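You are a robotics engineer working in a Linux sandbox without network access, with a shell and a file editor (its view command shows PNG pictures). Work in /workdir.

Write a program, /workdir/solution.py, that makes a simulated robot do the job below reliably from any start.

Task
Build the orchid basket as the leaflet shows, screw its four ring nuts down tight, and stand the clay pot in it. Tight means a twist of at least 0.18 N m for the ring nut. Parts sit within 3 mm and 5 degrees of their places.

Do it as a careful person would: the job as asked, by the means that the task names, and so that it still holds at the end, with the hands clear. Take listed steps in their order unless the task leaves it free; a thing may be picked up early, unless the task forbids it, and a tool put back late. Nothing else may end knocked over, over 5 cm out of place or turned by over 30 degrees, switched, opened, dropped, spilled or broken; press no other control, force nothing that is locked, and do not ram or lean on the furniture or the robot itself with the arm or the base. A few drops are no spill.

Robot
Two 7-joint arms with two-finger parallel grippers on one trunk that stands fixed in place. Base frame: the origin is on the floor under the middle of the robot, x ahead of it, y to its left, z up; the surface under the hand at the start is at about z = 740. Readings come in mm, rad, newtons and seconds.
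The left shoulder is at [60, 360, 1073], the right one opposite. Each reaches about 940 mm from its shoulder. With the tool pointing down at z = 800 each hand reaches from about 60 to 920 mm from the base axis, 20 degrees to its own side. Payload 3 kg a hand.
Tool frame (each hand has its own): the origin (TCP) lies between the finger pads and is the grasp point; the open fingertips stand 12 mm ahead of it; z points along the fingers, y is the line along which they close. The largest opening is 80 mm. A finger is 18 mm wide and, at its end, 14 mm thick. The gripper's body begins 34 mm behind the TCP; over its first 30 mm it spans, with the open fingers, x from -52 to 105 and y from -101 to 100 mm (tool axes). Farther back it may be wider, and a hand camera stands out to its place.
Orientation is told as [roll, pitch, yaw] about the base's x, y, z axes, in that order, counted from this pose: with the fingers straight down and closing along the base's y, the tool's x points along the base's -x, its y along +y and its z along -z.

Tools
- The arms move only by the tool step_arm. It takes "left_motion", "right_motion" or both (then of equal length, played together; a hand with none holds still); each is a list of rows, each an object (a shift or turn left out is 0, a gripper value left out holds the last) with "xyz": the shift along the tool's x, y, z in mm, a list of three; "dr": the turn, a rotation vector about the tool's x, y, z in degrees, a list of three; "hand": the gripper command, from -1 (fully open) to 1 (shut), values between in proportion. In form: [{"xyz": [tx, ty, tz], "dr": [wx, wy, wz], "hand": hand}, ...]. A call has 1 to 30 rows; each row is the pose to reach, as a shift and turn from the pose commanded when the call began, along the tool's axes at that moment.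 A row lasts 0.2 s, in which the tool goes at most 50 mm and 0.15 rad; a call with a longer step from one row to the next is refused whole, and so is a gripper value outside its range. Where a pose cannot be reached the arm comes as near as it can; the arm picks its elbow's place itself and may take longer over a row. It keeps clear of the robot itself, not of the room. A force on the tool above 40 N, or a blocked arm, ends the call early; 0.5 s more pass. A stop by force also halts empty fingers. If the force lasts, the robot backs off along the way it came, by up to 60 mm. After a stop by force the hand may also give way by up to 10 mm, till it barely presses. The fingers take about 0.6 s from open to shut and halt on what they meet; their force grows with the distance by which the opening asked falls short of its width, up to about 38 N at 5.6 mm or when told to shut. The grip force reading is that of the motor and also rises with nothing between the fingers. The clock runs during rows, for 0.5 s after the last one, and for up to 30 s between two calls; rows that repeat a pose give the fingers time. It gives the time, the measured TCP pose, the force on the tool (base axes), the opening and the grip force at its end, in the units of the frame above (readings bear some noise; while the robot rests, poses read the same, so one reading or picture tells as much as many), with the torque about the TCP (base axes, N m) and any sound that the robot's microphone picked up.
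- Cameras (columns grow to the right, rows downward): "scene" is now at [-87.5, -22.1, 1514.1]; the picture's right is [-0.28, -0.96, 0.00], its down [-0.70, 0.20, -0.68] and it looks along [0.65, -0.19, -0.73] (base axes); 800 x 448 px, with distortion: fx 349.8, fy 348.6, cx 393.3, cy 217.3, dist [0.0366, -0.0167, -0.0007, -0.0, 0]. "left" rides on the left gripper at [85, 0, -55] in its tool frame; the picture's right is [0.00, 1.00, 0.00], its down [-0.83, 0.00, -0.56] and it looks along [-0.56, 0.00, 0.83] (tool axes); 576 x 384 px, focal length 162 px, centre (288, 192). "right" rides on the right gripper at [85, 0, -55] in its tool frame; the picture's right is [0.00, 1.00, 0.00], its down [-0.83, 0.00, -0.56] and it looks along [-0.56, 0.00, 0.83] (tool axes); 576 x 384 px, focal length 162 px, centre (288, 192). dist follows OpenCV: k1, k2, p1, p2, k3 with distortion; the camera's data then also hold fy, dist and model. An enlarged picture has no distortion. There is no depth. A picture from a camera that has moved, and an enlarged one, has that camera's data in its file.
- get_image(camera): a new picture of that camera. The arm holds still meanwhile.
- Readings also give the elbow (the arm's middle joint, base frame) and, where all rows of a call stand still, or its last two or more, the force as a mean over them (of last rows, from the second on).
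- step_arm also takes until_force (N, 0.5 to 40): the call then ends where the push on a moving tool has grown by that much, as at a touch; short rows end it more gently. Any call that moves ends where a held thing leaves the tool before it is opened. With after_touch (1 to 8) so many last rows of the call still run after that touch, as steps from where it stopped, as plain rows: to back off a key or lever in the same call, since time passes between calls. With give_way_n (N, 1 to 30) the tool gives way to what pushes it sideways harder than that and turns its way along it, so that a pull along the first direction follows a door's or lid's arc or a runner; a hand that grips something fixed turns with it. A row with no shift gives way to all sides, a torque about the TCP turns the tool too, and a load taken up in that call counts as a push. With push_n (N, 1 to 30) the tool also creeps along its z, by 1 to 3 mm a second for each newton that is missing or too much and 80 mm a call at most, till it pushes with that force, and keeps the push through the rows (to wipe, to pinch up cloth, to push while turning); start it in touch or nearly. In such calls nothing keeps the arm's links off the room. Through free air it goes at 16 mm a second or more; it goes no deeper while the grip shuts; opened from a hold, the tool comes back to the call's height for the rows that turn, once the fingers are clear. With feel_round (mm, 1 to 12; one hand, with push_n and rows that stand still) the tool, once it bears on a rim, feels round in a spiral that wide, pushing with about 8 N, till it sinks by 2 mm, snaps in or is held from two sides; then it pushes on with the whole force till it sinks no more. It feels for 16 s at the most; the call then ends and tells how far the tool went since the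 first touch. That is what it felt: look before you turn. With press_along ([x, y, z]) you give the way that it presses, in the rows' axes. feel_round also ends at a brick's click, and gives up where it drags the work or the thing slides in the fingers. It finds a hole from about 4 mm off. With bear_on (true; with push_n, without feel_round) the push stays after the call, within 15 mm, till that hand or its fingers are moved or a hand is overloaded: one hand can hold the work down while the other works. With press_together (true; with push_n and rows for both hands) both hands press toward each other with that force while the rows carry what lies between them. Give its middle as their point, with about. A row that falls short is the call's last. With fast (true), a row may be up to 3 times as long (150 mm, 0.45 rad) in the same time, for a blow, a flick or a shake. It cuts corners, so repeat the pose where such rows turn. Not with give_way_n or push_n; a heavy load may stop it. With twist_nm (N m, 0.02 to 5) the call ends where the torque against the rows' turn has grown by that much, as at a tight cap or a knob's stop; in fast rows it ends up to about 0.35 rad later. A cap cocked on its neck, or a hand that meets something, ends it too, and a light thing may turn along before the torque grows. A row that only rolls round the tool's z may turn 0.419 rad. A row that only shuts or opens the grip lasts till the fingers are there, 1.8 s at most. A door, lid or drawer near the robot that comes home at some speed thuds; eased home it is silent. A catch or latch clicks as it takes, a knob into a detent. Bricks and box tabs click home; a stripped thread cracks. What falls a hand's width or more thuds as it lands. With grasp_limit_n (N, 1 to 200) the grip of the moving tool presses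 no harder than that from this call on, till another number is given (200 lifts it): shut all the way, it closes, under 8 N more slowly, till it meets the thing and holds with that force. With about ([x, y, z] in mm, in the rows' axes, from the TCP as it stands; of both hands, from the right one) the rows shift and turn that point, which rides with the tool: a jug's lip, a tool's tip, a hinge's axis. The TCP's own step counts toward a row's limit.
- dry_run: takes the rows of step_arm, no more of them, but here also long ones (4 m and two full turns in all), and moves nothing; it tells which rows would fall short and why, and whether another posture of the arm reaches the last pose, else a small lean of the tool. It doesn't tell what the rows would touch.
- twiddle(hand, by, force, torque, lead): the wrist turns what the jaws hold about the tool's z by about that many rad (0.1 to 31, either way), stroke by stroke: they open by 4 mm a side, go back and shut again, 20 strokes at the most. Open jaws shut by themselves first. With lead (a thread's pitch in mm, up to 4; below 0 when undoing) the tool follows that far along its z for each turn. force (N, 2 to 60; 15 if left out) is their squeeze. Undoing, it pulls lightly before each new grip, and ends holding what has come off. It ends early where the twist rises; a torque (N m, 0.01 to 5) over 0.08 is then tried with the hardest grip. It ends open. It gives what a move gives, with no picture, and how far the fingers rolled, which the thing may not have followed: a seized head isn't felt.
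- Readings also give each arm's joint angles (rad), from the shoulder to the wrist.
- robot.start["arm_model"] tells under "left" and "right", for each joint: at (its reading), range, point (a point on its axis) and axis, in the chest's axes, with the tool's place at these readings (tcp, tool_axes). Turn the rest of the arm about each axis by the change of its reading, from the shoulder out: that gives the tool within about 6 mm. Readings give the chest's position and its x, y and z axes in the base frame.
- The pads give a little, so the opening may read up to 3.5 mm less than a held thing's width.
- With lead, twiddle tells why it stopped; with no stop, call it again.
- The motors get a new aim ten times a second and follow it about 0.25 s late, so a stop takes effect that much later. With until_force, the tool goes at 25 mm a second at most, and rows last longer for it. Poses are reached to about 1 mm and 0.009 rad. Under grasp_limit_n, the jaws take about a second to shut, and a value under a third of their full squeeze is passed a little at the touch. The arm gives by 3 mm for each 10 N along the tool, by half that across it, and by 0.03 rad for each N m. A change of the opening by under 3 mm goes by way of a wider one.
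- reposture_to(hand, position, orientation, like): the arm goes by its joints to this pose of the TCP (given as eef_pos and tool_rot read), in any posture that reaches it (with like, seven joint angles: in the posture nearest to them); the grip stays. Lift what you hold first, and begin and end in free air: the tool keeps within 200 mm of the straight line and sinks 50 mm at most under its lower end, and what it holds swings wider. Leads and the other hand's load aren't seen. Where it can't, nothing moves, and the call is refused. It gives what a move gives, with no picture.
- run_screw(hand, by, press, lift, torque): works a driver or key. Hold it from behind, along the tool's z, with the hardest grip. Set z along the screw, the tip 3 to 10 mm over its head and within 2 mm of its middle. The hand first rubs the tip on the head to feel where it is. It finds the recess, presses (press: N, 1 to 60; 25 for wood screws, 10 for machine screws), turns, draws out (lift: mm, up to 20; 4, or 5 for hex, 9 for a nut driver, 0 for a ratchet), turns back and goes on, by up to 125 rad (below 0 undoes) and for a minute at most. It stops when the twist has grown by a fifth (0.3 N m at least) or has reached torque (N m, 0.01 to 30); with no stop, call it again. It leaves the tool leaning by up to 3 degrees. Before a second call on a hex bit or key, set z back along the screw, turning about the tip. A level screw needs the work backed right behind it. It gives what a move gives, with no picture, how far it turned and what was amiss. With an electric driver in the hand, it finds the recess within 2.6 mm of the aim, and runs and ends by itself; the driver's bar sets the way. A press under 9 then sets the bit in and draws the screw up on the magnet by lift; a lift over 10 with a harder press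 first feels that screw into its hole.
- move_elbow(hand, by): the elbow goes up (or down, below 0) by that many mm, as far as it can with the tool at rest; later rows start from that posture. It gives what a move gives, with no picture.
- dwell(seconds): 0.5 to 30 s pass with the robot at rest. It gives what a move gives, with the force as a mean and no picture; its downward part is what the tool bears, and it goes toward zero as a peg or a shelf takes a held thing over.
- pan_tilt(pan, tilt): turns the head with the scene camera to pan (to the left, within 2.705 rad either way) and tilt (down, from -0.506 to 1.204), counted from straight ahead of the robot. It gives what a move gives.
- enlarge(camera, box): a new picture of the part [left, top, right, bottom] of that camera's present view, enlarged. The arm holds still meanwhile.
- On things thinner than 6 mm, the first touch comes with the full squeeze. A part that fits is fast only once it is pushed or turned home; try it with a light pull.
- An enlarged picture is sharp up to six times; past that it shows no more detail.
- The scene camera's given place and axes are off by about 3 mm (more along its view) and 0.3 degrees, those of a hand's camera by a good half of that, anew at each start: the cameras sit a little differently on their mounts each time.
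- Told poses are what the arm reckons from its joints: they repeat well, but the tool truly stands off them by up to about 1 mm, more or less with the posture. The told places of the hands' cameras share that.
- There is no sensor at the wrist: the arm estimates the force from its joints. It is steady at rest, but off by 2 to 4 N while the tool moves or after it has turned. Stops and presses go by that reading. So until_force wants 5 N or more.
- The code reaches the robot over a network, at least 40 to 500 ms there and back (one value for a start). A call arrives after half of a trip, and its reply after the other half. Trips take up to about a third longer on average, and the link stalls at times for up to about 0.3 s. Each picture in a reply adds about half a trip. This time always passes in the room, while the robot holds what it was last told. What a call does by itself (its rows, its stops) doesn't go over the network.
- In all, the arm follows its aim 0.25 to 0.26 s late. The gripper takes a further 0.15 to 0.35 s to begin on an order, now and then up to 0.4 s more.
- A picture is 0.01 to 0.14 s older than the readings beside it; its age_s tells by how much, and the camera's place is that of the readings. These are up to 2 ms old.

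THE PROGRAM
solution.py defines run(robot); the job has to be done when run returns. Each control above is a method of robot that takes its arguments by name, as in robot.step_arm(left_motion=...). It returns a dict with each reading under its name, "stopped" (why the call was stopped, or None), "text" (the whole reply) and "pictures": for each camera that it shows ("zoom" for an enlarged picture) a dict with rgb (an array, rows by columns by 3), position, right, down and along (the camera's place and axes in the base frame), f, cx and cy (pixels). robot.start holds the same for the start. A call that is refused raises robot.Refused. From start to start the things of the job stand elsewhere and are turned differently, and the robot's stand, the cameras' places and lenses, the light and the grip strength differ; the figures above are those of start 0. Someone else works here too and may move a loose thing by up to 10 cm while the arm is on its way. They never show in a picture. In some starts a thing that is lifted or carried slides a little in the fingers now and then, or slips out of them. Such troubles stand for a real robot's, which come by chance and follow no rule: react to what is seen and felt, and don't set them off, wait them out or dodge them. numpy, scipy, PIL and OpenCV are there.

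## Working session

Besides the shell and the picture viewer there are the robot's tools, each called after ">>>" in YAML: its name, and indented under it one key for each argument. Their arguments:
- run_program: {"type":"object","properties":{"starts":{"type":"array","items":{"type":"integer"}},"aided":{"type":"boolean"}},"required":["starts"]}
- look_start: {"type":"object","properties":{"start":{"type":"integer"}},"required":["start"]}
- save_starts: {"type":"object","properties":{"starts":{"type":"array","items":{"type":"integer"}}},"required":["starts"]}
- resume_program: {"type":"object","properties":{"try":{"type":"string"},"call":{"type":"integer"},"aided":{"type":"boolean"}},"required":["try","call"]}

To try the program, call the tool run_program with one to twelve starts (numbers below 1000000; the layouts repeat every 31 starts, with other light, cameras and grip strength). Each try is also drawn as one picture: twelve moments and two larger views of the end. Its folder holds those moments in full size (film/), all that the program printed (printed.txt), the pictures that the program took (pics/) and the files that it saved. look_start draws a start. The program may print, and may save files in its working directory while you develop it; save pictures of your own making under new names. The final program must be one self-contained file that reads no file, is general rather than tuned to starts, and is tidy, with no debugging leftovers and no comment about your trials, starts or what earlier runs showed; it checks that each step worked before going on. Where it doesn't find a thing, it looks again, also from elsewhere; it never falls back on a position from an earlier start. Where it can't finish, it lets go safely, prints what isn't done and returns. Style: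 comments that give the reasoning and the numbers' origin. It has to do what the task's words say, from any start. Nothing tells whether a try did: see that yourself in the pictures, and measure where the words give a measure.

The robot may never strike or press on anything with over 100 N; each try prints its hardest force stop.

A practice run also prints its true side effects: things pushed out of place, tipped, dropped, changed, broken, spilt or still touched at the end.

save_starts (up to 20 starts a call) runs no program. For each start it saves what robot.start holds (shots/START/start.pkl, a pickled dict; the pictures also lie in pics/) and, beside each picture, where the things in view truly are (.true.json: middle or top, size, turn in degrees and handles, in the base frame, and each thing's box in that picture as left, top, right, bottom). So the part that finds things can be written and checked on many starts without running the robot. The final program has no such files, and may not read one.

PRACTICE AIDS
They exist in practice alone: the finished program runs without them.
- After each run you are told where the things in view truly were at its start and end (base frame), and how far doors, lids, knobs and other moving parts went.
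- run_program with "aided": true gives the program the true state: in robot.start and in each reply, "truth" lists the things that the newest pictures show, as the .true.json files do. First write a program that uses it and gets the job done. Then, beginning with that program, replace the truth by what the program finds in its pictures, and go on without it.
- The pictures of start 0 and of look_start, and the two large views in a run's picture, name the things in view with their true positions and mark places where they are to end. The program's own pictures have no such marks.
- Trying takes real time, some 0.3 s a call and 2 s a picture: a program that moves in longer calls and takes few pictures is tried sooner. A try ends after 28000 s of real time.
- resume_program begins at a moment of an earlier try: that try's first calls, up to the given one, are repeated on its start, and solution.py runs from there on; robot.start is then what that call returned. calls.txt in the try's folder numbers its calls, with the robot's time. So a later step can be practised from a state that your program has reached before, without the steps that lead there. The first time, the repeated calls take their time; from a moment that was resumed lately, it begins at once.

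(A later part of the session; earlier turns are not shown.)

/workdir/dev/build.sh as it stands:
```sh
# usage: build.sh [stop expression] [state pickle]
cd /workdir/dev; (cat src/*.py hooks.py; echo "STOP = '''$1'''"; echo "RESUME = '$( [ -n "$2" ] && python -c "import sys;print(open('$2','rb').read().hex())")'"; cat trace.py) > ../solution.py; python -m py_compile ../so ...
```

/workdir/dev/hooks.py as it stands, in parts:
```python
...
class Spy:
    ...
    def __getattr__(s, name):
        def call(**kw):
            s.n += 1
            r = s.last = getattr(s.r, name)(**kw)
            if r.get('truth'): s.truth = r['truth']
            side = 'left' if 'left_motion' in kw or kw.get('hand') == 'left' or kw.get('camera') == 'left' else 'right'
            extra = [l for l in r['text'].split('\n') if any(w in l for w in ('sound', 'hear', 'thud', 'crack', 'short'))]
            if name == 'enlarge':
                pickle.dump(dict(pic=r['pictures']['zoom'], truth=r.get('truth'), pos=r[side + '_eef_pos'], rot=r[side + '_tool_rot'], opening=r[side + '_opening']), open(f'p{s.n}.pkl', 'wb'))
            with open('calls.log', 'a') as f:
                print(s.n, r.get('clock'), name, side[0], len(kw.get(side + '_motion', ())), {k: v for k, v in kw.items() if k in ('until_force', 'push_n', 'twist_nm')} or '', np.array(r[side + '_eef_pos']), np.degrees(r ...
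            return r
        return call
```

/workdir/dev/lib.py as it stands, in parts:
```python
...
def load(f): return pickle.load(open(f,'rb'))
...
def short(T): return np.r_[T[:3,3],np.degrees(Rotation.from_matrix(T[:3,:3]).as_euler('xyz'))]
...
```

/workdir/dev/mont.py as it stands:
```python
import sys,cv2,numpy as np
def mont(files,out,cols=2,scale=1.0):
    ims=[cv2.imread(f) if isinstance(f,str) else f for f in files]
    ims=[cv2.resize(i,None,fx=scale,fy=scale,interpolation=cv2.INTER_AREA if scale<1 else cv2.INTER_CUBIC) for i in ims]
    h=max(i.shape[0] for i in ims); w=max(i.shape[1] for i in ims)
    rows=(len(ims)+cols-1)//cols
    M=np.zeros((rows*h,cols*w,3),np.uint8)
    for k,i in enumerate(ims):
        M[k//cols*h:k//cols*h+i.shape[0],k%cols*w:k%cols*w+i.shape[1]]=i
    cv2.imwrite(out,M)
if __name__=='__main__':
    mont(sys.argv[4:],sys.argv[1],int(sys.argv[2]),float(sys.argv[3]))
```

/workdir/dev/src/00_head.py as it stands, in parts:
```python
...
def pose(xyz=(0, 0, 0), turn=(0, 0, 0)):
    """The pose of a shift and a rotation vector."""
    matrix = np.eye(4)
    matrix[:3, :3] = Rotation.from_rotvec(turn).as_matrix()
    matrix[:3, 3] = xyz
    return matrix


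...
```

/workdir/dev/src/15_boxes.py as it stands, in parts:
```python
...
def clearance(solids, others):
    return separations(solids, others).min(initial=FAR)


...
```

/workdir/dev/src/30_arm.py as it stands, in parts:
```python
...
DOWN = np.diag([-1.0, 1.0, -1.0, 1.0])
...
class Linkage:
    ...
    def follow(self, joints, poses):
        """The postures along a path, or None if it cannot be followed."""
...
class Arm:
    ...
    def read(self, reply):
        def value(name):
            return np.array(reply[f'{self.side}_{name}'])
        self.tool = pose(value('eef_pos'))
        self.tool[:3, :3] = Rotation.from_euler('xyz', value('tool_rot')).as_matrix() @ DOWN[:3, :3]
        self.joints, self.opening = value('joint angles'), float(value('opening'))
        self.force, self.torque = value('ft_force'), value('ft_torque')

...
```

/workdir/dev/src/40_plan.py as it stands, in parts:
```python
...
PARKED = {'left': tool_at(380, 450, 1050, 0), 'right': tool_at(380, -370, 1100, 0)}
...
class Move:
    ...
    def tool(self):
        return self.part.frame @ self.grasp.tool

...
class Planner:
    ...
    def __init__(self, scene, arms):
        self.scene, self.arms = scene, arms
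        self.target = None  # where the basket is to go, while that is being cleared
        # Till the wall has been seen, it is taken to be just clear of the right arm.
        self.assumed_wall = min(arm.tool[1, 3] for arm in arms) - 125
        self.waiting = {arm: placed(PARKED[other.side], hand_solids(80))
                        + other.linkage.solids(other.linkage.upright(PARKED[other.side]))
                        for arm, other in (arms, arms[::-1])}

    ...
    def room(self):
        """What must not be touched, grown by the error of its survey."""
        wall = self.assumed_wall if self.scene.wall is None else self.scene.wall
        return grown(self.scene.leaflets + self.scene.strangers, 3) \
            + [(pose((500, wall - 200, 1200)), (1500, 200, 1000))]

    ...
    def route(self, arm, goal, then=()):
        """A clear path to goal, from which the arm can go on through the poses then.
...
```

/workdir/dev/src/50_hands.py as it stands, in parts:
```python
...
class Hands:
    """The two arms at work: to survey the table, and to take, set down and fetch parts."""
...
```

```bash
cd /workdir/dev && python - <<'E'
s=open('hooks.py').read()
old=s[s.index("            r = s.last = getattr"):s.index("            return r\n")]
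new='''            r = getattr(s.r, name)(**kw)
            if r.get('truth'): s.truth = r['truth']
            side = 'left' if 'left_motion' in kw or kw.get('hand') == 'left' or kw.get('camera') == 'left' else 'right'
            if name == 'enlarge':
                l = s.last
                pic = dict(r['pictures']['zoom']); pic['rgb'] = None
                pickle.dump(dict(pic=pic, png=cv2.imencode('.png', r['pictures']['zoom']['rgb'])[1], truth=r.get('truth'), pos=l[side + '_eef_pos'], rot=l[side + '_tool_rot'], opening=l[side + '_opening']), open(f'p{s.n}.pkl', 'wb'))
                with open('calls.log', 'a') as f: print(s.n, 'enlarge', side[0], kw['box'], file=f)
                return r
            s.last = r
            extra = [l[:120] for l in r['text'].split('\\n') if any(w in l for w in ('sound', 'hear', 'thud', 'crack', 'short'))]
            with open('calls.log', 'a') as f:
                print(s.n, r.get('clock'), name[:4], side[0], len(kw.get(side + '_motion', ())), {k[:2]: v for k, v in kw.items() if k in ('until_force', 'push_n', 'twist_nm')} or '', np.array(r[side + '_eef_pos']), np.degrees(r[side + '_tool_rot']).round(1), 'o', r[side + '_opening'], 'F', np.array(r[side + '_ft_force']), 'Tz', r[side + '_ft_torque'][2], (r['stopped'] or '')[:150], extra or '', file=f)
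'''
open('hooks.py','w').write(s.replace(old,new))
E
cat lib.py; sh build.sh "len(S.slats)>=3 or n>260"
```

```text
import glob,pickle,sys,time
sys.path.insert(0,'/workdir/dev')
from mont import mont
exec(''.join(open(f).read() for f in sorted(glob.glob('/workdir/dev/src/*.py'))))
np.set_printoptions(precision=2,suppress=True,linewidth=200)
def load(f): return pickle.load(open(f,'rb'))
def tool(d):
    T=np.eye(4); T[:3,:3]=d['R']; T[:3,3]=d['p']; return T
def tpose(t):
    z={'b':740,'c':t['centre'][2]-45,'r':t['centre'][2]-21}.get(t['name'][0],t['centre'][2])
    return flat(*t['centre'][:2],z,math.radians(t['yaw']))
def draw(im,view,shape,T,col=(0,255,0),k=1):
    P,N,W=edge_points(view,shape,T)
    for u,n,w in zip(view.project(P),N,W):
        u=(u+.5)*k-.5
        cv2.circle(im,(int(u[0]*16+.5),int(u[1]*16+.5)),8,(255,0,255) if w else col,-1,cv2.LINE_AA,4)
def canvas(view,k=1): return cv2.resize(view.rgb[...,::-1].copy(),None,fx=k,fy=k,interpolation=cv2.INTER_CUBIC)
def short(T): return np.r_[T[:3,3],np.degrees(Rotation.from_matrix(T[:3,:3]).as_euler('xyz'))]
def surveys():
    fs=glob.glob('/workdir/runs/01[367]_start*/survey.pkl')
    return {int(f.split('start')[1].split('/')[0])%31:f for f in fs}
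```

>>> run_program:
  starts: [30]
  aided: true

```text
start 30: the program crashed; ended at 7 s after 5 calls; force stops 0; side effects: none; picture: runs/021_start30/film.png
truly, at the start (base frame, mm): basket floor middle [635.0, -85.0, 792.0], turned -99.0 degrees; dark slat middle [463.0, 235.0, 748.0], turned -93.0 degrees; dark slat middle [564.0, 121.0, 748.0], turned -74.0 degrees; pale slat middle [518.0, -235.0, 748.0], turned 91.0 degrees; pale slat middle [531.0, -442.0, 748.0], turned -5.0 degrees; dark slat middle [631.0, 154.0, 748.0], turned -87.0 degrees; dark slat middle [676.0, 108.0, 748.0], turned -95.0 degrees; pale slat middle [578.0, -272.0, 748.0], turned -107.0 degrees; pale slat middle [665.0, -359.0, 748.0], turned -93.0 degrees; dark slat middle [719.0, 108.0, 748.0], turned -92.0 degrees; dark slat middle [761.0, 27.0, 748.0], turned -95.0 degrees; clay pot middle [765.0, -335.0, 785.0], turned 90.0 degrees; ring nut middle [508.0, -31.0, 761.0], turned 0.0 degrees; ring nut middle [646.0, -211.0, 761.0], turned 122.0 degrees; ring nut middle [778.0, -208.0, 761.0], turned -125.0 degrees; ring nut middle [410.0, -84.0, 761.0], turned -4.0 degrees
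truly, at the end (base frame, mm): basket floor middle [635.0, -85.0, 792.0], turned -99.0 degrees; dark slat middle [463.0, 235.0, 748.0], turned -93.0 degrees; dark slat middle [564.0, 121.0, 748.0], turned -74.0 degrees; pale slat middle [518.0, -235.0, 748.0], turned 91.0 degrees; pale slat middle [531.0, -442.0, 748.0], turned -5.0 degrees; dark slat middle [631.0, 154.0, 748.0], turned -87.0 degrees; dark slat middle [676.0, 108.0, 748.0], turned -95.0 degrees; pale slat middle [578.0, -272.0, 748.0], turned -107.0 degrees; pale slat middle [665.0, -359.0, 748.0], turned -93.0 degrees; dark slat middle [719.0, 108.0, 748.0], turned -92.0 degrees; dark slat middle [761.0, 27.0, 748.0], turned -95.0 degrees; clay pot middle [765.0, -335.0, 785.0], turned 90.0 degrees; ring nut middle [508.0, -31.0, 761.0], turned 0.0 degrees; ring nut middle [646.0, -211.0, 761.0], turned 122.0 degrees; ring nut middle [778.0, -208.0, 761.0], turned -125.0 degrees; ring nut middle [410.0, -84.0, 761.0], turned -4.0 degrees
Trying again: the right arm has no clear path
Traceback (most recent call last):
  File "solution.py", line 1993, in run
    job.work()
    ~~~~~~~~^^
  File "solution.py", line 1899, in work
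    self.free_hands()
    ~~~~~~~~~~~~~~~^^
  File "solution.py", line 1962, in g
    if before: log(STATE['spy'].n, name, before(self, *a, **k))
                                         ~~~~~~^^^^^^^^^^^^^^^
  File "solution.py", line 1974, in bef
    pickle.dump(dict(scene=s.scene.__dict__ | {'parts': [(p.kind, p.frame) for p in s.scene.parts]}, errs=[a.camera_error for a in s.arms], job={k: v for k, v in s.__dict__.items() if k not in ('arms', 'scene', 'planner', 'refused')}), open(f"st{STATE['spy'].n}.pkl", 'wb'))
    ~~~~~~~~~~~^^^^^^^^^^^^^^^^^^^^^^^^^^^^^^^^^^^^^^^^^^^^^^^^^^^^^^^^^^^^^^^^^^^^^^^^^^^^^^^^^^^^^^^^^^^^^^^^^^^^^^^^^^^^^^^^^^^^^^^^^^^^^^^^^^^^^^^^^^^^^^^^^^^^^^^^^^^^^^^^^^^^^^^^^^^^^^^^^^^^^^^^^^^^^^^^^^^^^^^^^^^^^^^^^^^^^^^^^^^^^^^^^^^^^^^^^^^^^^^^^^^^^^^^^^^^^^^^^^^
AttributeError: Can't get local object 'run.<locals>.<lambda>'
```

```bash
cd /workdir && cat runs/021_start30/calls.log runs/021_start30/log.txt; ls runs/021_start30; cat dev/mock.py
```

```text
1 2.9 step l 7  [ 381.3  449.3 1050.2] [0.  0.  0.1] o 80.1 F [-0.3  0.4  0.2] Tz -0.03  
2 4.2 step r 3  [ 544.2 -259.9 1071.8] [ 0.1 17.3  0.2] o 80.1 F [-0.5  1.1  1.7] Tz 0.14  
3 enlarge r [132, 27, 444, 235]
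4 6.6 step r 5  [ 724.9 -260.  1095.1] [0.2 0.1 0.1] o 80.1 F [ 0.1  1.5 -0.2] Tz -0.02  
5 enlarge r [132, 27, 444, 235]
5 !! survey Trouble('the right arm has no clear path') q 0 [0. 0. 0. 0. 0. 0.]
calls.log
calls.txt
film
film.png
log.txt
p3.pkl
p5.pkl
pics
printed.txt
solution.py
st5.pkl
"""Kinematic mock of the whole job: plans and routes only."""
from lib import *
import multiprocessing as mp
class Rb: pass
def setup(l):
    r=Rb(); r.start=load(f'/workdir/shots/{l%100}/start.pkl')
    sc=Scene(); sc.__dict__.update(load(f'/workdir/v/sc{l}.pkl')); sc.parts=[Part(k,f) for k,f in sc.parts]
    arms=[Arm(r,'left'),Arm(r,'right')]
    return sc,arms,Planner(sc,arms)
PARK=PARKED
def one(l):
    sc,arms,P=setup(l); out=[]; t0=time.time(); stat=dict(rep=0,det=0,rows=0,slow=0)
    def follow(a,poses):
        a.linkage.limits+=(-.1,.1); q=a.linkage.follow(a.joints,poses); a.linkage.limits-=(-.1,.1)
        if q is None: raise Trouble(f'follow {a.joints} {short(poses[0])} {short(poses[-1])}')
        a.joints=q[-1]; a.aim=a.tool=poses[-1]; stat['rows']+=len(poses)
    def travel(a,goal,then=(),tag=''):
        for o in arms:
            if o is not a and not o.is_at(PARK[o.side],5,.05) and goal is not PARK[a.side]: travel(o,PARK[o.side],tag='park')
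        t=time.time(); R=P.route(a,goal,then); stat['slow']=max(stat['slow'],time.time()-t)
        if R is None: return False if tag=='try' else (_ for _ in ()).throw(Trouble(f'no route {tag} {a.side} {short(a.aim).round()} -> {short(goal).round()}'))
        
        for q,leg in R:
            if q is not None: a.joints=q; stat['rep']+=1
            follow(a,leg)
        return True
    def do(m):
        a=m.arm; T=m.tool(); H=at_height(T,HOVER); then=between(H,T)
        if not m.grasp.opening:
            E=m.spot@m.grasp.tool; then+=between(T,E)+between(E,at_height(E,HOVER))
        travel(a,H,then,'pick '+m.part.kind); follow(a,then)
        if not m.grasp.opening: m.part.frame=m.spot; out.append(f'DRAG{m.part.kind[0]}{a.side[0]}{gap(T,E):.0f}/{math.degrees(math.acos(min(1,-T[2,2]))):.0f}'); return
        a.part,a.held=m.part,inverse(m.grasp.hold); a.opening=18; follow(a,between(T,H))
        if m.spot is not None:
            T=m.spot@m.grasp.hold; H=at_height(T,HOVER); travel(a,H,between(H,T),'put'); m.part.frame=m.spot; a.part=None
            out.append(f'shift:{m.part.kind[:2]}{a.side[0]}')
    def fetch(kind):
        for k in range(6):
            t=time.time(); m=P.next_move(kind,arms); stat['slow']=max(stat['slow'],time.time()-t)
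            if m is None: raise Trouble(f'no move {kind} {[short(p.frame)[[0,1,5]].round().tolist() for p in sc.loose(kind)]}')
            do(m)
            if m.spot is None: return m
        raise Trouble('loop '+kind)
    try:
        for k in range(10):
            spot,bl=P.basket_spot() if k==0 else (spot,[p for p in bl if p in sc.parts and id(p) not in done])
            if k==0: P.target=spot; done=set(); out.append(str(short(spot)[:2].round())+str(len(bl)))
            if not bl: break
            m=next(filter(None,(P.shift(p,arms,(),d) for d in (0,2) for p in bl)),None)
            if m is None: raise Trouble(f'blocker stuck {[(p.kind,short(p.frame)[[0,1,5]].round().tolist()) for p in bl]}')
            do(m)
            if m.grasp.opening: done.add(id(m.part))
        fl=Part('floor',sc.basket)
        m=next((m for m in P.moves(fl,'other',arms,P.obstacles(fl)) if P.reaches(m.arm,spot@m.grasp.hold,P.obstacles(fl))),None)
        if m is None: raise Trouble('floor')
        m.spot=spot; do(m); sc.basket=spot; P.target=None
        for layer,kind in enumerate(LAYERS):
            for side in (-1,1):
                m=fetch(kind); a=m.arm
                for flip in sorted(FLIPS,key=lambda f:abs(wrap(yaw_of(sc.basket@slat_place(layer,side)@flat(0,0,0,f)@m.grasp.hold)-yaw_of(a.aim)))):
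                    T=sc.basket@slat_place(layer,side)@flat(0,0,0,flip)@m.grasp.hold; H=at_height(T,HOVER); V=H.copy(); V[:2,3]=sc.basket[:2,3]
                    if travel(a,V,between(V,H)+between(H,T),'try'): break
                else: raise Trouble('no route to basket')
                sc.parts.remove(m.part); a.part=None; sc.slats.append((layer,side))
        for rod in range(4):
            m=fetch('nut'); a=m.arm; x,y,_=apply(sc.basket,RODS[rod]); b=a.linkage.easy_yaw((x,y))+math.pi/2-2.35
            H=tool_at(x,y,905,b+2.35); T=at_height(H,867)
            travel(a,H,between(H,T)+between(T,pose()@tool_at(x,y,867,b+2.35-math.pi),-math.pi),'nut'); sc.parts.remove(m.part); a.part=None; sc.nuts.append(rod)
        m=fetch('pot'); a=m.arm
        c=[sc.basket@flat(0,0,24,0)@flat(0,0,0,k-math.atan2(m.grasp.hold[1,3],m.grasp.hold[0,3])+math.pi/2)@m.grasp.hold for k in FLIPS]
        if not any(travel(a,at_height(T,985),between(at_height(T,985),T),'try') for T in c): raise Trouble('pot route')
        res='ok'
    except Trouble as e:
        res='FAIL '+str(e); pickle.dump((sc.__dict__|{'parts':[(p.kind,p.frame) for p in sc.parts]}),open(f'/workdir/v/sc{l+100}.pkl','wb'))
    return f'{l} {time.time()-t0:.0f}s slow {stat["slow"]:.0f} rep {stat["rep"]} det {stat["det"]} {" ".join(out)} {res}'
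if __name__=='__main__':
    L=[int(a) for a in sys.argv[1:]] or range(31)
    with mp.Pool(2) as Pl:
        for r in Pl.imap(one,L): print(r,flush=True)
```

```bash
cd /workdir/dev && cat > d1.py <<'E'
from lib import *
class Rb: pass
for l in range(31):
    r=Rb(); r.start=load(f'/workdir/shots/{l}/start.pkl')
    H=Hands(r); P=H.planner
    a,b=H.arms
    def go(a,T):
        R=P.route(a,T)
        if R is None: return False
        for q,leg in R:
            if q is not None: a.joints=q
            a.joints=a.linkage.follow(a.joints,leg)[-1]; a.aim=a.tool=leg[-1]
        return True
    s0=short(a.tool)[:3]
    res=[go(b,PARKED['left']),go(a,pose((545,-260,1072),(0,.3,0))@DOWN),go(a,pose((725,-260,1095))@DOWN),go(a,PARKED['right'])]
    print(l,s0,P.assumed_wall.round(),load(f'/workdir/v/sc{l}.pkl')['wall'].round(),res, clearance(P.waiting[b],P.room()).round())
E
python d1.py
```

```text
0 [ 482.5 -397.3 1070. ] -522.0 -628.0 [True, True, True, True] 45.0
1 [ 551.5 -305.8 1038. ] -431.0 -531.0 [True, True, True, False] -46.0
2 [ 499.8 -252.1  998.9] -377.0 -528.0 [True, True, True, False] -100.0
3 [ 509.6 -285.2  991.8] -410.0 -528.0 [True, True, True, False] -67.0
4 [ 430.9 -294.8 1047. ] -420.0 -523.0 [True, True, True, False] -57.0
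5 [ 556.5 -368.2 1039.2] -493.0 -530.0 [True, True, True, True] 16.0
6 [ 560.1 -371.6 1012. ] -497.0 -532.0 [True, True, True, True] 20.0
7 [ 535.3 -311.1 1000.8] -436.0 -530.0 [True, True, True, False] -41.0
8 [ 503.6 -368.5 1080.9] -494.0 -528.0 [True, True, True, True] 16.0
9 [ 455.6 -251.4 1060.8] -376.0 -580.0 [True, True, True, False] -101.0
10 [ 479.2 -331.6 1045.9] -457.0 -585.0 [True, True, True, False] -20.0
11 [ 502.9 -281.1 1029.2] -406.0 -528.0 [True, True, True, False] -71.0
12 [ 395.7 -359.7  997.5] -485.0 -578.0 [True, True, True, True] 8.0
13 [ 485.6 -312.6  993.1] -438.0 -629.0 [True, True, True, False] -39.0
14 [ 450.5 -396.1  996.3] -521.0 -529.0 [True, True, True, True] 44.0
15 [ 519.  -256.1 1073.4] -381.0 -524.0 [True, True, True, False] -96.0
16 [ 478.8 -246.7 1065.7] -372.0 -531.0 [True, True, True, False] -105.0
17 [ 389.9 -344.5 1037.4] -470.0 -529.0 [True, True, True, False] -8.0
18 [ 526.9 -327.5 1033.4] -452.0 -530.0 [True, True, True, False] -24.0
19 [ 514.8 -228.1 1048.5] -353.0 -526.0 [True, True, True, False] -124.0
20 [ 438.2 -328.5 1078.2] -454.0 -531.0 [True, True, True, False] -24.0
21 [ 410.8 -324.8 1038.2] -450.0 -529.0 [True, True, True, False] -27.0
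22 [ 453.1 -254.7 1069.8] -380.0 -527.0 [True, True, True, False] -97.0
23 [ 506.8 -367.  1042.6] -492.0 -529.0 [True, True, True, True] 15.0
24 [ 528.3 -294.2 1005.2] -419.0 -531.0 [True, True, True, False] -58.0
25 [ 470.4 -349.9 1060.4] -475.0 -529.0 [True, True, True, True] -2.0
26 [ 461.8 -263.9  998. ] -389.0 -583.0 [True, True, True, False] -88.0
27 [ 566.8 -351.  1090.6] -476.0 -533.0 [True, True, True, True] -1.0
28 [ 495.  -220.7 1054.4] -346.0 -582.0 [True, True, True, False] -131.0
29 [ 418.5 -327.9 1068.8] -453.0 -575.0 [True, True, True, False] -24.0
30 [ 481.7 -249.2 1076.8] -374.0 -528.0 [True, True, True, False] -103.0
```

```bash
cd /workdir/dev && python - <<'E'
s=open('src/40_plan.py').read()
s=s.replace("""        # Till the wall has been seen, it is taken to be just clear of the right arm.
        self.assumed_wall = min(arm.tool[1, 3] for arm in arms) - 125
""","""        # Till the wall has been seen, it is taken to be just clear of the right shoulder.
        self.assumed_wall = min(arm.linkage.shoulder[1] for arm in arms) - 145
""")
open('src/40_plan.py','w').write(s)
s=open('trace.py').read()
s=s.replace("('arms', 'scene', 'planner', 'refused')","('arms', 'scene', 'planner', 'refused', 'next_step')")
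open('trace.py','w').write(s)
E
python d1.py | awk '{print $1,$(NF-4),$(NF-3),$(NF-2),$(NF-1),$NF}' | grep False; sh build.sh "len(S.slats)>=3 or n>260"
```

```text
(no output)
```

>>> run_program:
  starts: [30]
  aided: true

```text
start 30: the program crashed; ended at 605 s after 270 calls; force stops 0; side effects: none; picture: runs/022_start30/film.png
truly, at the start (base frame, mm): basket floor middle [635.0, -85.0, 792.0], turned -99.0 degrees; dark slat middle [463.0, 235.0, 748.0], turned -93.0 degrees; dark slat middle [564.0, 121.0, 748.0], turned -74.0 degrees; pale slat middle [518.0, -235.0, 748.0], turned 91.0 degrees; pale slat middle [531.0, -442.0, 748.0], turned -5.0 degrees; dark slat middle [631.0, 154.0, 748.0], turned -87.0 degrees; dark slat middle [676.0, 108.0, 748.0], turned -95.0 degrees; pale slat middle [578.0, -272.0, 748.0], turned -107.0 degrees; pale slat middle [665.0, -359.0, 748.0], turned -93.0 degrees; dark slat middle [719.0, 108.0, 748.0], turned -92.0 degrees; dark slat middle [761.0, 27.0, 748.0], turned -95.0 degrees; clay pot middle [765.0, -335.0, 785.0], turned 90.0 degrees; ring nut middle [508.0, -31.0, 761.0], turned 0.0 degrees; ring nut middle [646.0, -211.0, 761.0], turned 122.0 degrees; ring nut middle [778.0, -208.0, 761.0], turned -125.0 degrees; ring nut middle [410.0, -84.0, 761.0], turned -4.0 degrees
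truly, at the end (base frame, mm): basket floor middle [442.0, -14.0, 792.0], turned -98.0 degrees; dark slat middle [451.0, 51.0, 780.0], turned -8.0 degrees; dark slat middle [452.0, 51.0, 764.0], turned -8.0 degrees; pale slat middle [518.0, -235.0, 748.0], turned 91.0 degrees; pale slat middle [531.0, -442.0, 748.0], turned -5.0 degrees; dark slat middle [451.0, 51.0, 796.0], turned -8.0 degrees; dark slat middle [676.0, 108.0, 748.0], turned -95.0 degrees; pale slat middle [578.0, -272.0, 748.0], turned -107.0 degrees; pale slat middle [665.0, -359.0, 748.0], turned -93.0 degrees; dark slat middle [719.0, 108.0, 748.0], turned -92.0 degrees; dark slat middle [761.0, 27.0, 748.0], turned -95.0 degrees; clay pot middle [765.0, -335.0, 785.0], turned 90.0 degrees; ring nut middle [454.0, -251.0, 761.0], turned 2.0 degrees; ring nut middle [646.0, -211.0, 761.0], turned 122.0 degrees; ring nut middle [778.0, -208.0, 761.0], turned -125.0 degrees; ring nut middle [331.0, -150.0, 761.0], turned -7.0 degrees
Trying again: the slat is not seen in its place
Trying again: the slat is not seen in its place
Trying again: the slat has slid in the fingers
Trying again: the slat is not seen in its place
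Traceback (most recent call last):
  File "solution.py", line 1993, in run
    job.work()
    ~~~~~~~~^^
  File "solution.py", line 1901, in work
    self.next_step()()
    ~~~~~~~~~~~~~~~~^^
TypeError: 'NoneType' object is not callable
```

```bash
cd /workdir && cat runs/022_start30/log.txt; sed -n 1,135p runs/022_start30/calls.log | cut -c1-150
```

```text
10    survey {'dark': 6, 'pale': 4, 'nut': 4, 'pot': 1}
10 site_basket t=14.6 real 21
10 carry_out r nut [509.7 -30.1   1.8] o24 tilt 0 [ 456.4 -250.     1.8]
13    look_round d[  2.2   1.3 -21. ] dyaw -0.1 tilt 0 q 0.72
22 carry_out l nut [413.  -82.6  -6.6] o24 tilt 0 [ 331.4 -150.    -6.6]
25    look_round d[  1.2  -3.1 -21. ] dyaw -2.1 tilt 0 q 0.67
34 carry_out r floor [636.9 -83.6  80.7] o24 tilt 0 [445.  -15.   80.7]
37    look_round d[  1.3  -0.5 -52. ] dyaw -0.3 tilt 0 q 0.81
48 calibrate t=109.1 real 110
53    look_at_basket q 0.84 d[  1.4   2.8 -50.3] dyaw -0.1 tilt 0
55    look_at_basket q 0.81 d[ -0.4  -3.  -49.8] dyaw -0.1 tilt 0
55    calibrate [None, array([ 0.9, -2.9, -2.2])]
55 calibrate t=126.7 real 126
58    look_at_basket q 0.82 d[  1.6   1.8 -52.6] dyaw -0.3 tilt 0
60    look_at_basket q 0.83 d[ -1.7  -1.  -53.3] dyaw -0.3 tilt 0
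60    calibrate [array([-1.5,  1.5,  1.3]), array([ 0.9, -2.9, -2.2])]
60 add_slat t=139.4 real 138
60 carry_out l dark [564.9 116.9 106.4] o27 tilt 0 
70    look_round d[ 0.7 -0.8  0. ] dyaw 0.4 tilt 0 q 0.86
77    look_at_basket q 0.77 d[  0.5  -0.2 -52. ] dyaw -0.1 tilt 0
77    find_held [  -4.3   -0.4   11.4    0.    -1.7 -179.6] q 0.75 d[ 0.8 -1.  -3.9] dyaw -0.1 tilt 1
85    look_at_basket q 0.75 d[  0.5  -0.6 -52. ] dyaw 0.4 tilt 0
85 !! add_slat Trouble('the slat is not seen in its place') q 0.82 [454.8  52.  758.1  -0.    2.1 170.6]
85 free_hands t=185.4 real 194
115    survey {'dark': 5, 'pale': 4, 'nut': 4, 'pot': 1}
115 add_slat t=249.4 real 295
115 carry_out l dark [462.9 232.8  87. ] o27 tilt 0 
120    look_round d[-0.1 -0.5 -0. ] dyaw 0.0 tilt 0 q 0.87
127    look_at_basket q 0.74 d[  0.7  -0.4 -52. ] dyaw 0.4 tilt 0
127    find_held [  -3.8   -0.5   10.8    0.1   -1.7 -179.6] q 0.74 d[ 0.6  0.1 -3.6] dyaw -0.7 tilt 0
135    look_at_basket q 0.74 d[  0.2  -0.2 -52. ] dyaw -0.1 tilt 0
135 !! add_slat Trouble('the slat is not seen in its place') q 0.74 [443.2 -14.2 740.   -0.   -0.   81.9]
135 free_hands t=299.9 real 355
165    survey {'dark': 4, 'pale': 4, 'nut': 4, 'pot': 1}
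165 add_slat t=367.0 real 455
165 carry_out l dark [631.8 152.8  93.3] o27 tilt 0 
167    look_round d[ 0.  -0.6 -0. ] dyaw 0.3 tilt 0 q 0.85
174    look_at_basket q 0.71 d[  0.2  -0.3 -52. ] dyaw -0.1 tilt 0
174    find_held [  -6.3   -0.5   11.5    0.1   -1.  -179.8] q 0.72 d[ 2.7 -0.5 -3.1] dyaw -0.0 tilt 0
181    look_at_basket q 0.68 d[ -0.   -0.1 -52. ] dyaw -0.0 tilt 0
181    find_held [ -18.8   -0.5   12.2    0.2   -2.3 -179.8] q 0.70 d[15.8 -2.8 -3.6] dyaw -0.1 tilt 0
188    look_at_basket q 0.62 d[ -0.1  -0.1 -52. ] dyaw -0.1 tilt 0
188    find_held [ -22.    -0.4   13.7    0.2   -4.1 -179.6] q 0.71 d[19.1 -3.1 -5. ] dyaw -0.3 tilt 0
188 !! add_slat Trouble('the slat has slid in the fingers') q 0.71 [465.1 -17.1 882.   -0.1  -1.7 171.7]
188 free_hands t=417.1 real 515
223    survey {'dark': 4, 'pale': 4, 'nut': 4, 'pot': 1}
223 add_slat t=494.5 real 631
223 carry_out l dark [606.3 167.8  93.8] o27 tilt 0 
225    look_round d[ 0.6 -0.3 -0. ] dyaw -0.1 tilt 0 q 0.82
232    look_at_basket q 0.71 d[ -0.1  -0.  -52. ] dyaw -0.1 tilt 0
232    find_held [  -4.3    0.3   11.1    0.1   -0.5 -179.8] q 0.72 d[ 1.1 -0.7 -3.5] dyaw 0.2 tilt 0
240    look_at_basket q 0.73 d[  0.4  -0.1 -52. ] dyaw 0.2 tilt 0
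240 !! add_slat Trouble('the slat is not seen in its place') q 0.73 [442.4 -14.1 740.   -0.   -0.   82.2]
240 free_hands t=541.6 real 689
270    survey {'dark': 4, 'pale': 4, 'nut': 4, 'pot': 1}
1 2.3 step l 7  [ 379.6  449.2 1050. ] [-0.1 -0.2  0.1] o 80.1 F [-0.2 -0.5  0.1] Tz -0.01  
2 3.8 step r 3  [ 544.4 -260.3 1071.9] [-0.2 17.3  0.1] o 80.1 F [-0.3  2.   1.3] Tz 0.14  
3 enlarge r [132, 27, 444, 235]
4 6.0 step r 5  [ 725.  -260.4 1095.2] [0.  0.2 0.1] o 80.1 F [-0.3  1.   1.8] Tz -0.12  
5 enlarge r [132, 27, 444, 235]
6 9.8 step r 9  [ 380.5 -370.1 1099.7] [0.  0.1 0.1] o 80.1 F [-0.7  1.3  1. ] Tz 0.04  
7 12.4 step l 9  [ 544.9  129.3 1072.4] [ 0.3 17.3  0.2] o 80.1 F [-1.  -0.4  1.7] Tz -0.04  
8 enlarge l [132, 27, 444, 235]
9 14.6 step l 5  [ 725.4  130.4 1095.4] [0.1 0.1 0.2] o 80.1 F [-1.  -0.2  0.1] Tz 0.18  
10 enlarge l [132, 27, 444, 235]
11 27.9 step l 11  [ 381.1  449.3 1050.1] [ 0.1 -0.1  0.2] o 80.1 F [-1.   0.   0.2] Tz -0.03  
12 30.7 step r 10  [509.3 -29.7 889.7] [-0.5  0.   1.5] o 80.1 F [-0.9  1.3 -0.3] Tz -0.01  
13 enlarge r [162, 62, 414, 230]
14 33.6 step r 1  [510.9 -29.2 875. ] [ 0.1 -0.2  0. ] o 23.6 F [ 0.7 -0.2  0.1] Tz 0.04  
15 34.5 step r 1  [509.8 -30.2 875.1] [ 0.1 -0.2  0. ] o 23.6 F [-1.   0.2 -0.3] Tz -0.01  
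16 39.6 step r 3 {'un': 8.0} [509.  -30.4 766.8] [ 0.  -0.2  0. ] o 23.6 F [0.2 0.7 1.2] Tz 0.07  
17 41.0 step r 1  [509.1 -30.4 766.7] [0.2 0.3 0. ] o 5.3 F [0.6 1.  1.8] Tz 0.0  
18 42.4 step r 3  [508.6 -30.1 889.9] [-0.3  0.2  0. ] o 5.3 F [1.1 0.  0.6] Tz 0.05  
19 44.4 step r 6  [ 455.3 -250.3  890.9] [-0.3  0.1  1.7] o 5.3 F [2.  1.3 1.8] Tz 0.18  
20 50.6 step r 3 {'un': 8.0} [ 455.6 -250.5  766.7] [-0.3  0.1  1.7] o 5.3 F [ 1.1  0.6 -1.3] Tz -0.06 stopped in row 3 (right hand): the force on the
21 52.0 step r 1  [ 455.6 -250.5  766.7] [-0.3  0.1  1.7] o 24.3 F [ 1.5  0.3 -1.5] Tz -0.08  
22 53.4 step r 3  [ 455.5 -250.7  889.2] [-0.1  0.1  1.8] o 24.3 F [-0.1  0.7 -1. ] Tz -0.12  
23 56.0 step r 6  [ 379.3 -370.1 1100.2] [-0.1 -0.1  0.1] o 80.1 F [ 0.8  0.7 -1.3] Tz -0.19  
24 59.4 step l 13  [414.7 -83.  889.9] [ 0.2 -0.1 -6.5] o 80.1 F [-1.1 -0.5  1.8] Tz -0.06  
25 enlarge l [159, 59, 414, 229]
26 62.4 step l 1  [413.2 -87.4 874.7] [ 0.1 -0.1 -5.9] o 24.1 F [-0.2 -1.5  0.9] Tz 0.11  
27 63.4 step l 1  [413.2 -87.4 874.6] [ 0.1 -0.1 -5.9] o 24.1 F [-0.4 -1.5  0.8] Tz 0.1  
28 68.5 step l 3 {'un': 8.0} [410.9 -86.8 766.8] [ 0.1 -0.1 -5.9] o 24.1 F [-1.7  1.5 -0.5] Tz -0.02  
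29 69.9 step l 1  [410.9 -86.8 766.9] [ 0.1 -0.1 -5.9] o 5.3 F [-1.1  0.9 -0.2] Tz -0.02  
30 71.3 step l 3  [411.1 -86.4 889.8] [ 0.1 -0.1 -5.9] o 5.3 F [ 0.7  0.5 -0.6] Tz -0.18  
31 72.7 step l 3  [ 331.5 -149.2  889.6] [-0.2 -0.1 -6.7] o 5.3 F [-1.3  3.4 -0.3] Tz -0.03  
32 78.4 step l 3 {'un': 8.0} [ 331.2 -149.6  766.9] [-0.2 -0.1 -6.7] o 5.3 F [ 0.6 -1.1  1.6] Tz -0.09  
33 79.8 step l 1  [ 331.1 -149.4  765.7] [-0.3 -0.1 -6.7] o 24.1 F [ 0.4 -1.1 -0.4] Tz -0.09  
34 81.2 step l 3  [ 331.6 -148.8  889.5] [ 0.   0.  -6.7] o 24.1 F [ 0.5 -0.1 -1.6] Tz -0.11  
35 84.8 step l 14  [ 380.1  450.1 1049.7] [-0.4 -0.1 -0.4] o 79.7 F [ 1.4 -2.4 -0.9] Tz 0.05  
36 88.2 step r 9  [ 560.5 -139.2  889.2] [ -0.3  -0.1 -54.4] o 80.1 F [ 0.9 -1.5 -0.1] Tz -0.08  
37 enlarge r [181, 0, 553, 248]
38 90.7 step r 1  [ 560.1 -141.   874.4] [ -0.4   0.  -54.5] o 24.1 F [-0.3 -2.  -1.5] Tz -0.13  
39 92.4 step r 1  [ 560.2 -139.2  874.4] [  0.3   0.  -54.5] o 24.1 F [ 0.  -0.8  0.7] Tz -0.09  
40 95.4 step r 2 {'un': 8.0} [ 560.1 -139.   820.1] [  0.3   0.  -54.5] o 24.1 F [ 0.9  0.3 -1.1] Tz -0.08  
41 96.8 step r 1  [ 560.  -139.1  819.8] [  0.2  -0.1 -54. ] o 5.4 F [ 1.6  0.8 -1.5] Tz -0.11  
42 98.0 step r 2  [ 559.2 -139.4  889.9] [ -0.1   0.  -54.1] o 5.4 F [ 1.2 -0.7 -3.6] Tz -0.05  
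43 99.5 repo r 0  [ 560.4 -139.6  890. ] [  0.   0. -54.] o 5.4 F [ 0.4  0.3 -3.5] Tz 0.02  
44 100.9 repo r 0  [ 560.5 -140.5  889.6] [  0.   0. -54.] o 5.4 F [ 0.6  0.3 -2.2] Tz -0.01  
45 102.6 step r 5  [369.1 -69.3 889.5] [  0.   0. -54.] o 5.4 F [ 1.2 -0.9 -4.1] Tz -0.02  
46 106.6 step r 2 {'un': 8.0} [369.1 -69.5 820.4] [  0.1   0.  -54. ] o 5.4 F [-0.5  0.2 -1.2] Tz -0.04 stopped in row 2 (right hand): the force on th
47 108.0 step r 1  [369.1 -69.5 820.5] [  0.2   0.  -54. ] o 24.5 F [0.1 0.4 0.6] Tz -0.03  
48 109.1 step r 2  [369.  -70.  889.1] [  0.2   0.  -54. ] o 24.5 F [ 1.4  1.4 -0.8] Tz 0.06  
49 110.7 repo r 0  [369.1 -69.5 889.6] [  0.1   0.  -54. ] o 24.5 F [0.7 1.4 0.4] Tz 0.03  
50 112.8 repo r 0  [369.6 -69.4 889.8] [  0.1   0.  -54. ] o 24.5 F [0.7 0.  0.6] Tz -0.04  
51 115.4 step r 9  [ 379.9 -369.9 1099.4] [0.3 0.  0.4] o 79.6 F [-0.6  2.9  0.9] Tz -0.02  
52 120.6 step l 22  [442.8 -15.1 899.5] [   0.    -0.1 -179.7] o 79.7 F [-3.3 -0.9  1. ] Tz -0.32  
53 enlarge l [124, 39, 475, 273]
54 126.7 step l 22  [445.1 -15.1 900.7] [-0.1 -0.2  1. ] o 79.7 F [ 0.2 -1.5 -0.8] Tz 0.12  
55 enlarge l [134, 44, 479, 274]
56 130.4 step l 11  [ 378.5  449.4 1049.5] [-0.2 -0.2  0.3] o 79.7 F [ 0.9 -2.8 -0.3] Tz -0.19  
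57 133.4 step r 10  [444.6 -15.3 899.7] [ 0.  -0.1 -3.1] o 79.6 F [ 0.3  3.  -0.5] Tz -0.02  
58 enlarge r [133, 56, 457, 272]
59 139.4 step r 22  [444.5 -14.8 899.7] [  0.2   0.  177.1] o 79.6 F [-0.5  5.6 -1.8] Tz -0.12  
60 enlarge r [128, 53, 455, 271]
61 144.1 step r 16  [ 398.  -273.1 1045.2] [-0.1 -0.3 48. ] o 79.6 F [ 0.1  3.7 -1.5] Tz -0.11  
62 145.5 repo r 0  [ 397.7 -273.3 1045.4] [-0.2 -0.1 48.2] o 79.6 F [-0.5  3.6 -1.2] Tz -0.07  
63 146.8 repo r 0  [ 397.9 -273.4 1045.7] [-0.1 -0.1 48.2] o 79.6 F [-0.7  3.9 -0.4] Tz 0.0  
64 148.8 step r 6  [ 379.4 -370.  1100. ] [-0.1 -0.3 -0.4] o 79.6 F [-1.2  2.7 -0.4] Tz -0.17  
65 151.3 step l 8  [526.2 187.5 922.7] [  0.1   0.  -58.5] o 79.7 F [-1.5 -0.2 -0.2] Tz -0.1  
66 152.8 repo l 0  [527.1 186.9 922.1] [ -0.2   0.2 -58.9] o 79.7 F [-1.3 -0.8 -0.4] Tz -0.14  
67 154.4 repo l 0  [527.  186.6 922.2] [ -0.2   0.2 -58.9] o 79.7 F [-1.1 -0.9  0.2] Tz -0.22  
68 155.8 repo l 0  [527.1 186.9 921.8] [ -0.2   0.2 -58.9] o 79.7 F [-0.8 -1.2  1.1] Tz -0.34  
69 157.8 step l 2  [563.5 121.7 890.1] [  0.1   0.  -73.5] o 79.7 F [-2.2 -1.9  0.6] Tz -0.31  
70 enlarge l [161, 68, 413, 236]
71 160.9 step l 1  [563.9 123.7 874.9] [  0.1   0.  -73.5] o 27.4 F [-2.  -1.2  0.5] Tz -0.3  
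72 161.9 step l 1  [562.9 123.7 875. ] [  0.1  -0.1 -73.5] o 27.4 F [-2.  -1.4  0.1] Tz -0.33  
73 167.4 step l 3 {'un': 8.0} [562.5 123.9 755.7] [  0.1   0.  -73.5] o 27.4 F [1.2 0.7 1. ] Tz 0.13  
74 168.6 step l 1  [562.4 123.9 755.7] [  0.1  -0.1 -73.5] o 17.3 F [1.3 0.4 0.9] Tz 0.12  
75 170.0 step l 3  [563.  124.2 890.5] [ -0.1   0.  -73.5] o 17.3 F [ 0.  -2.1  0.2] Tz -0.01  
76 172.4 step l 8  [443.7 -14.8 895.6] [-0.2  0.3 -9.7] o 17.3 F [ 2.4  0.4 -2. ] Tz 0.32  
77 enlarge l [101, 75, 476, 325]
78 174.5 step l 2  [450.3  51.4 890.3] [-0.2 -1.4 -8.6] o 17.3 F [ 1.  -1.1 -0.4] Tz 0.3  
79 175.5 step l 1  [450.4  51.  872. ] [-0.1 -1.8 -8.5] o 17.3 F [ 1.7 -2.1 -0.5] Tz 0.31  
80 176.5 step l 1  [450.3  51.3 870.8] [-0.1 -1.8 -8.6] o 17.3 F [ 1.9 -1.9 -0.8] Tz 0.36  
81 180.9 step l 3 {'un': 8.0} [450.   51.6 778.6] [-0.1 -1.8 -8.6] o 17.3 F [ 1.   0.6 -0.1] Tz -0.08  
82 182.3 step l 1  [450.   51.7 778.7] [-0.1 -1.8 -8.6] o 27.4 F [1.2 0.4 0.1] Tz -0.1  
83 183.7 step l 3  [449.8  52.3 889.7] [-0.1 -1.9 -8.5] o 27.4 F [-0.2 -0.1 -0.8] Tz -0.13  
84 185.4 step l 2  [443.8 -15.  894.9] [ 0.  -1.7 -8.9] o 80.1 F [ 1.2  0.2 -0.5] Tz -0.06  
85 enlarge l [118, 57, 457, 283]
86 189.1 step l 11  [ 379.9  450.  1049.5] [-0.4 -0.1 -0.1] o 80.1 F [ 1.3  1.2 -1.2] Tz -0.22  
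87 191.1 step r 5  [ 498.9 -187.8 1070.9] [ 0.2 17.5  0.4] o 79.6 F [-1.   2.9  1.5] Tz 0.09  
88 enlarge r [132, 27, 444, 235]
89 193.3 step r 5  [ 680.6 -191.4 1095.5] [-0.1  0.2  0.1] o 79.6 F [-0.5  1.4  0.2] Tz 0.03  
90 enlarge r [132, 27, 444, 235]
91 196.9 step r 8  [ 380.6 -371.4 1100.8] [-0.1  0.   0.1] o 79.6 F [-1.1  1.3 -1.1] Tz -0.05  
92 199.1 step l 7  [ 500.   200.7 1071.4] [ 0.1 17.3  0.1] o 80.1 F [ 0.8  2.7 -0.4] Tz 0.04  
93 enlarge l [132, 27, 444, 235]
94 201.4 step l 5  [ 680.4  200.5 1094.6] [0.2 0.4 0.2] o 80.1 F [ 0.2 -1.1  0.2] Tz -0.13  
95 enlarge l [132, 27, 444, 235]
96 209.4 step l 9  [ 379.5  450.5 1049.6] [0.  0.  0.1] o 80.1 F [ 1.4  1.5 -0.4] Tz -0.14  
97 211.9 step r 5  [ 575.1 -307.  1073.8] [-0.3 17.1 -0.1] o 79.6 F [-1.1  2.4  0.7] Tz 0.07  
98 enlarge r [132, 27, 444, 235]
99 214.9 step r 5  [ 755.3 -304.  1094.3] [ 0.2  0.1 -0.1] o 79.6 F [-1.3  2.4 -0.9] Tz -0.01  
100 enlarge r [132, 27, 444, 235]
101 218.1 step r 9  [ 379.  -369.  1099.4] [ 0.3  0.  -0.1] o 79.6 F [ 0.4  2.  -0.4] Tz -0.05  
102 220.9 step l 10  [ 575.6   84.7 1071.4] [ 0.1 17.1  0.1] o 80.1 F [0.5 1.3 0.4] Tz -0.11  
103 enlarge l [132, 27, 444, 235]
104 223.1 step l 5  [ 755.3   85.  1094.8] [-0.1  0.   0.3] o 80.1 F [ 1.   1.6 -0.1] Tz -0.2  
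105 enlarge l [132, 27, 444, 235]
106 236.2 step l 12  [ 380.   450.2 1049.3] [-0.2  0.   0.2] o 80.1 F [ 0.1  1.3 -0.7] Tz -0.1  
107 238.0 step r 4  [ 525.4 -289.6 1071. ] [ 0.2 17.2  0.1] o 79.6 F [-1.2  2.   1.3] Tz 0.16  
108 enlarge r [132, 27, 444, 235]
109 240.2 step r 5  [ 705.1 -289.3 1093.7] [0.1 0.5 0.1] o 79.6 F [-0.7  2.9 -0.3] Tz -0.02  
110 enlarge r [132, 27, 444, 235]
111 243.8 step r 8  [ 381.7 -368.9 1099.1] [0.2 0.1 0.2] o 79.6 F [-0.9  2.4 -0.1] Tz -0.16  
112 247.2 step l 9  [ 525.7  101.2 1071.6] [-0.2 17.4  0.1] o 80.1 F [-0.3  3.   1.1] Tz -0.04  
113 enlarge l [132, 27, 444, 235]
114 249.4 step l 5  [ 705.8  102.2 1094.3] [-0.1  0.1  0.1] o 80.1 F [1.4 0.9 0.5] Tz -0.06  
115 enlarge l [132, 27, 444, 235]
116 266.9 step l 8  [544.4 190.7 957.6] [  0.1  -0.1 -61.8] o 80.1 F [-2.3  1.8  0.2] Tz -0.22  
117 268.2 repo l 0  [544.7 191.5 958.4] [  0.1  -0.1 -61.8] o 80.1 F [-2.7  2.1 -0.2] Tz -0.23  
118 269.9 repo l 0  [544.5 191.7 958.3] [  0.1  -0.1 -61.8] o 80.1 F [-2.6  1.7 -0.8] Tz -0.18  
119 271.5 step l 4  [462.9 236.7 889.9] [ -0.1  -0.1 -93.1] o 80.1 F [-0.8  2.2 -0.1] Tz -0.34  
120 enlarge l [162, 67, 414, 235]
121 273.7 step l 1  [463.3 238.5 874.9] [  0.2  -0.1 -92.9] o 26.9 F [-1.6  2.2 -0.5] Tz -0.37  
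122 274.7 step l 1  [463.5 238.5 875. ] [ -0.3   0.  -92.9] o 26.9 F [-0.7  1.4 -0.3] Tz -0.35  
123 280.3 step l 3 {'un': 8.0} [462.6 238.4 755.1] [ -0.3   0.  -92.9] o 26.9 F [-0.9  2.1  2.2] Tz 0.18  
124 281.7 step l 1  [462.6 238.3 755.3] [ -0.3   0.  -92.9] o 17.3 F [-1.1  2.   2.2] Tz 0.19  
125 283.2 step l 3  [463.3 238.3 890.4] [ -0.3   0.  -92.9] o 17.3 F [-1.3  1.   1.1] Tz 0.0  
126 286.2 step l 11  [444.9 -14.8 894.2] [-0.2 -0.1 -9.3] o 17.3 F [ 1.3  0.3 -0.9] Tz 0.18  
127 enlarge l [100, 73, 478, 325]
128 288.3 step l 2  [449.2  51.8 888.6] [ 0.1 -1.4 -8.6] o 17.3 F [-0.2 -0.3  0.9] Tz 0.18  
129 289.3 step l 1  [449.5  51.2 870.4] [ 0.1 -1.4 -8.6] o 17.3 F [0.3 0.3 0.3] Tz 0.27  
130 290.6 step l 1  [449.5  52.6 870.3] [-0.3 -1.8 -8.1] o 17.3 F [ 0.6  0.3 -0.1] Tz 0.28  
131 295.1 step l 3 {'un': 8.0} [450.   51.7 786.9] [-0.2 -1.6 -8.2] o 17.3 F [ 1.6  0.1 -0.2] Tz -0.06 stopped in row 3 (left hand): the force on the 
132 296.8 step l 1  [449.5  52.  786.9] [-0.2 -1.5 -8.2] o 27.4 F [ 1.6  0.3 -0.3] Tz -0.03  
133 298.2 step l 3  [449.1  53.  889.8] [-0.3 -1.6 -8.2] o 27.4 F [ 2.6 -1.6 -0.3] Tz -0.13  
134 299.9 step l 2  [443.9 -13.9 895.4] [-0.2 -1.9 -8.3] o 80.1 F [ 1.6  0.  -0.7] Tz -0.07  
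135 enlarge l [117, 55, 459, 283]
```

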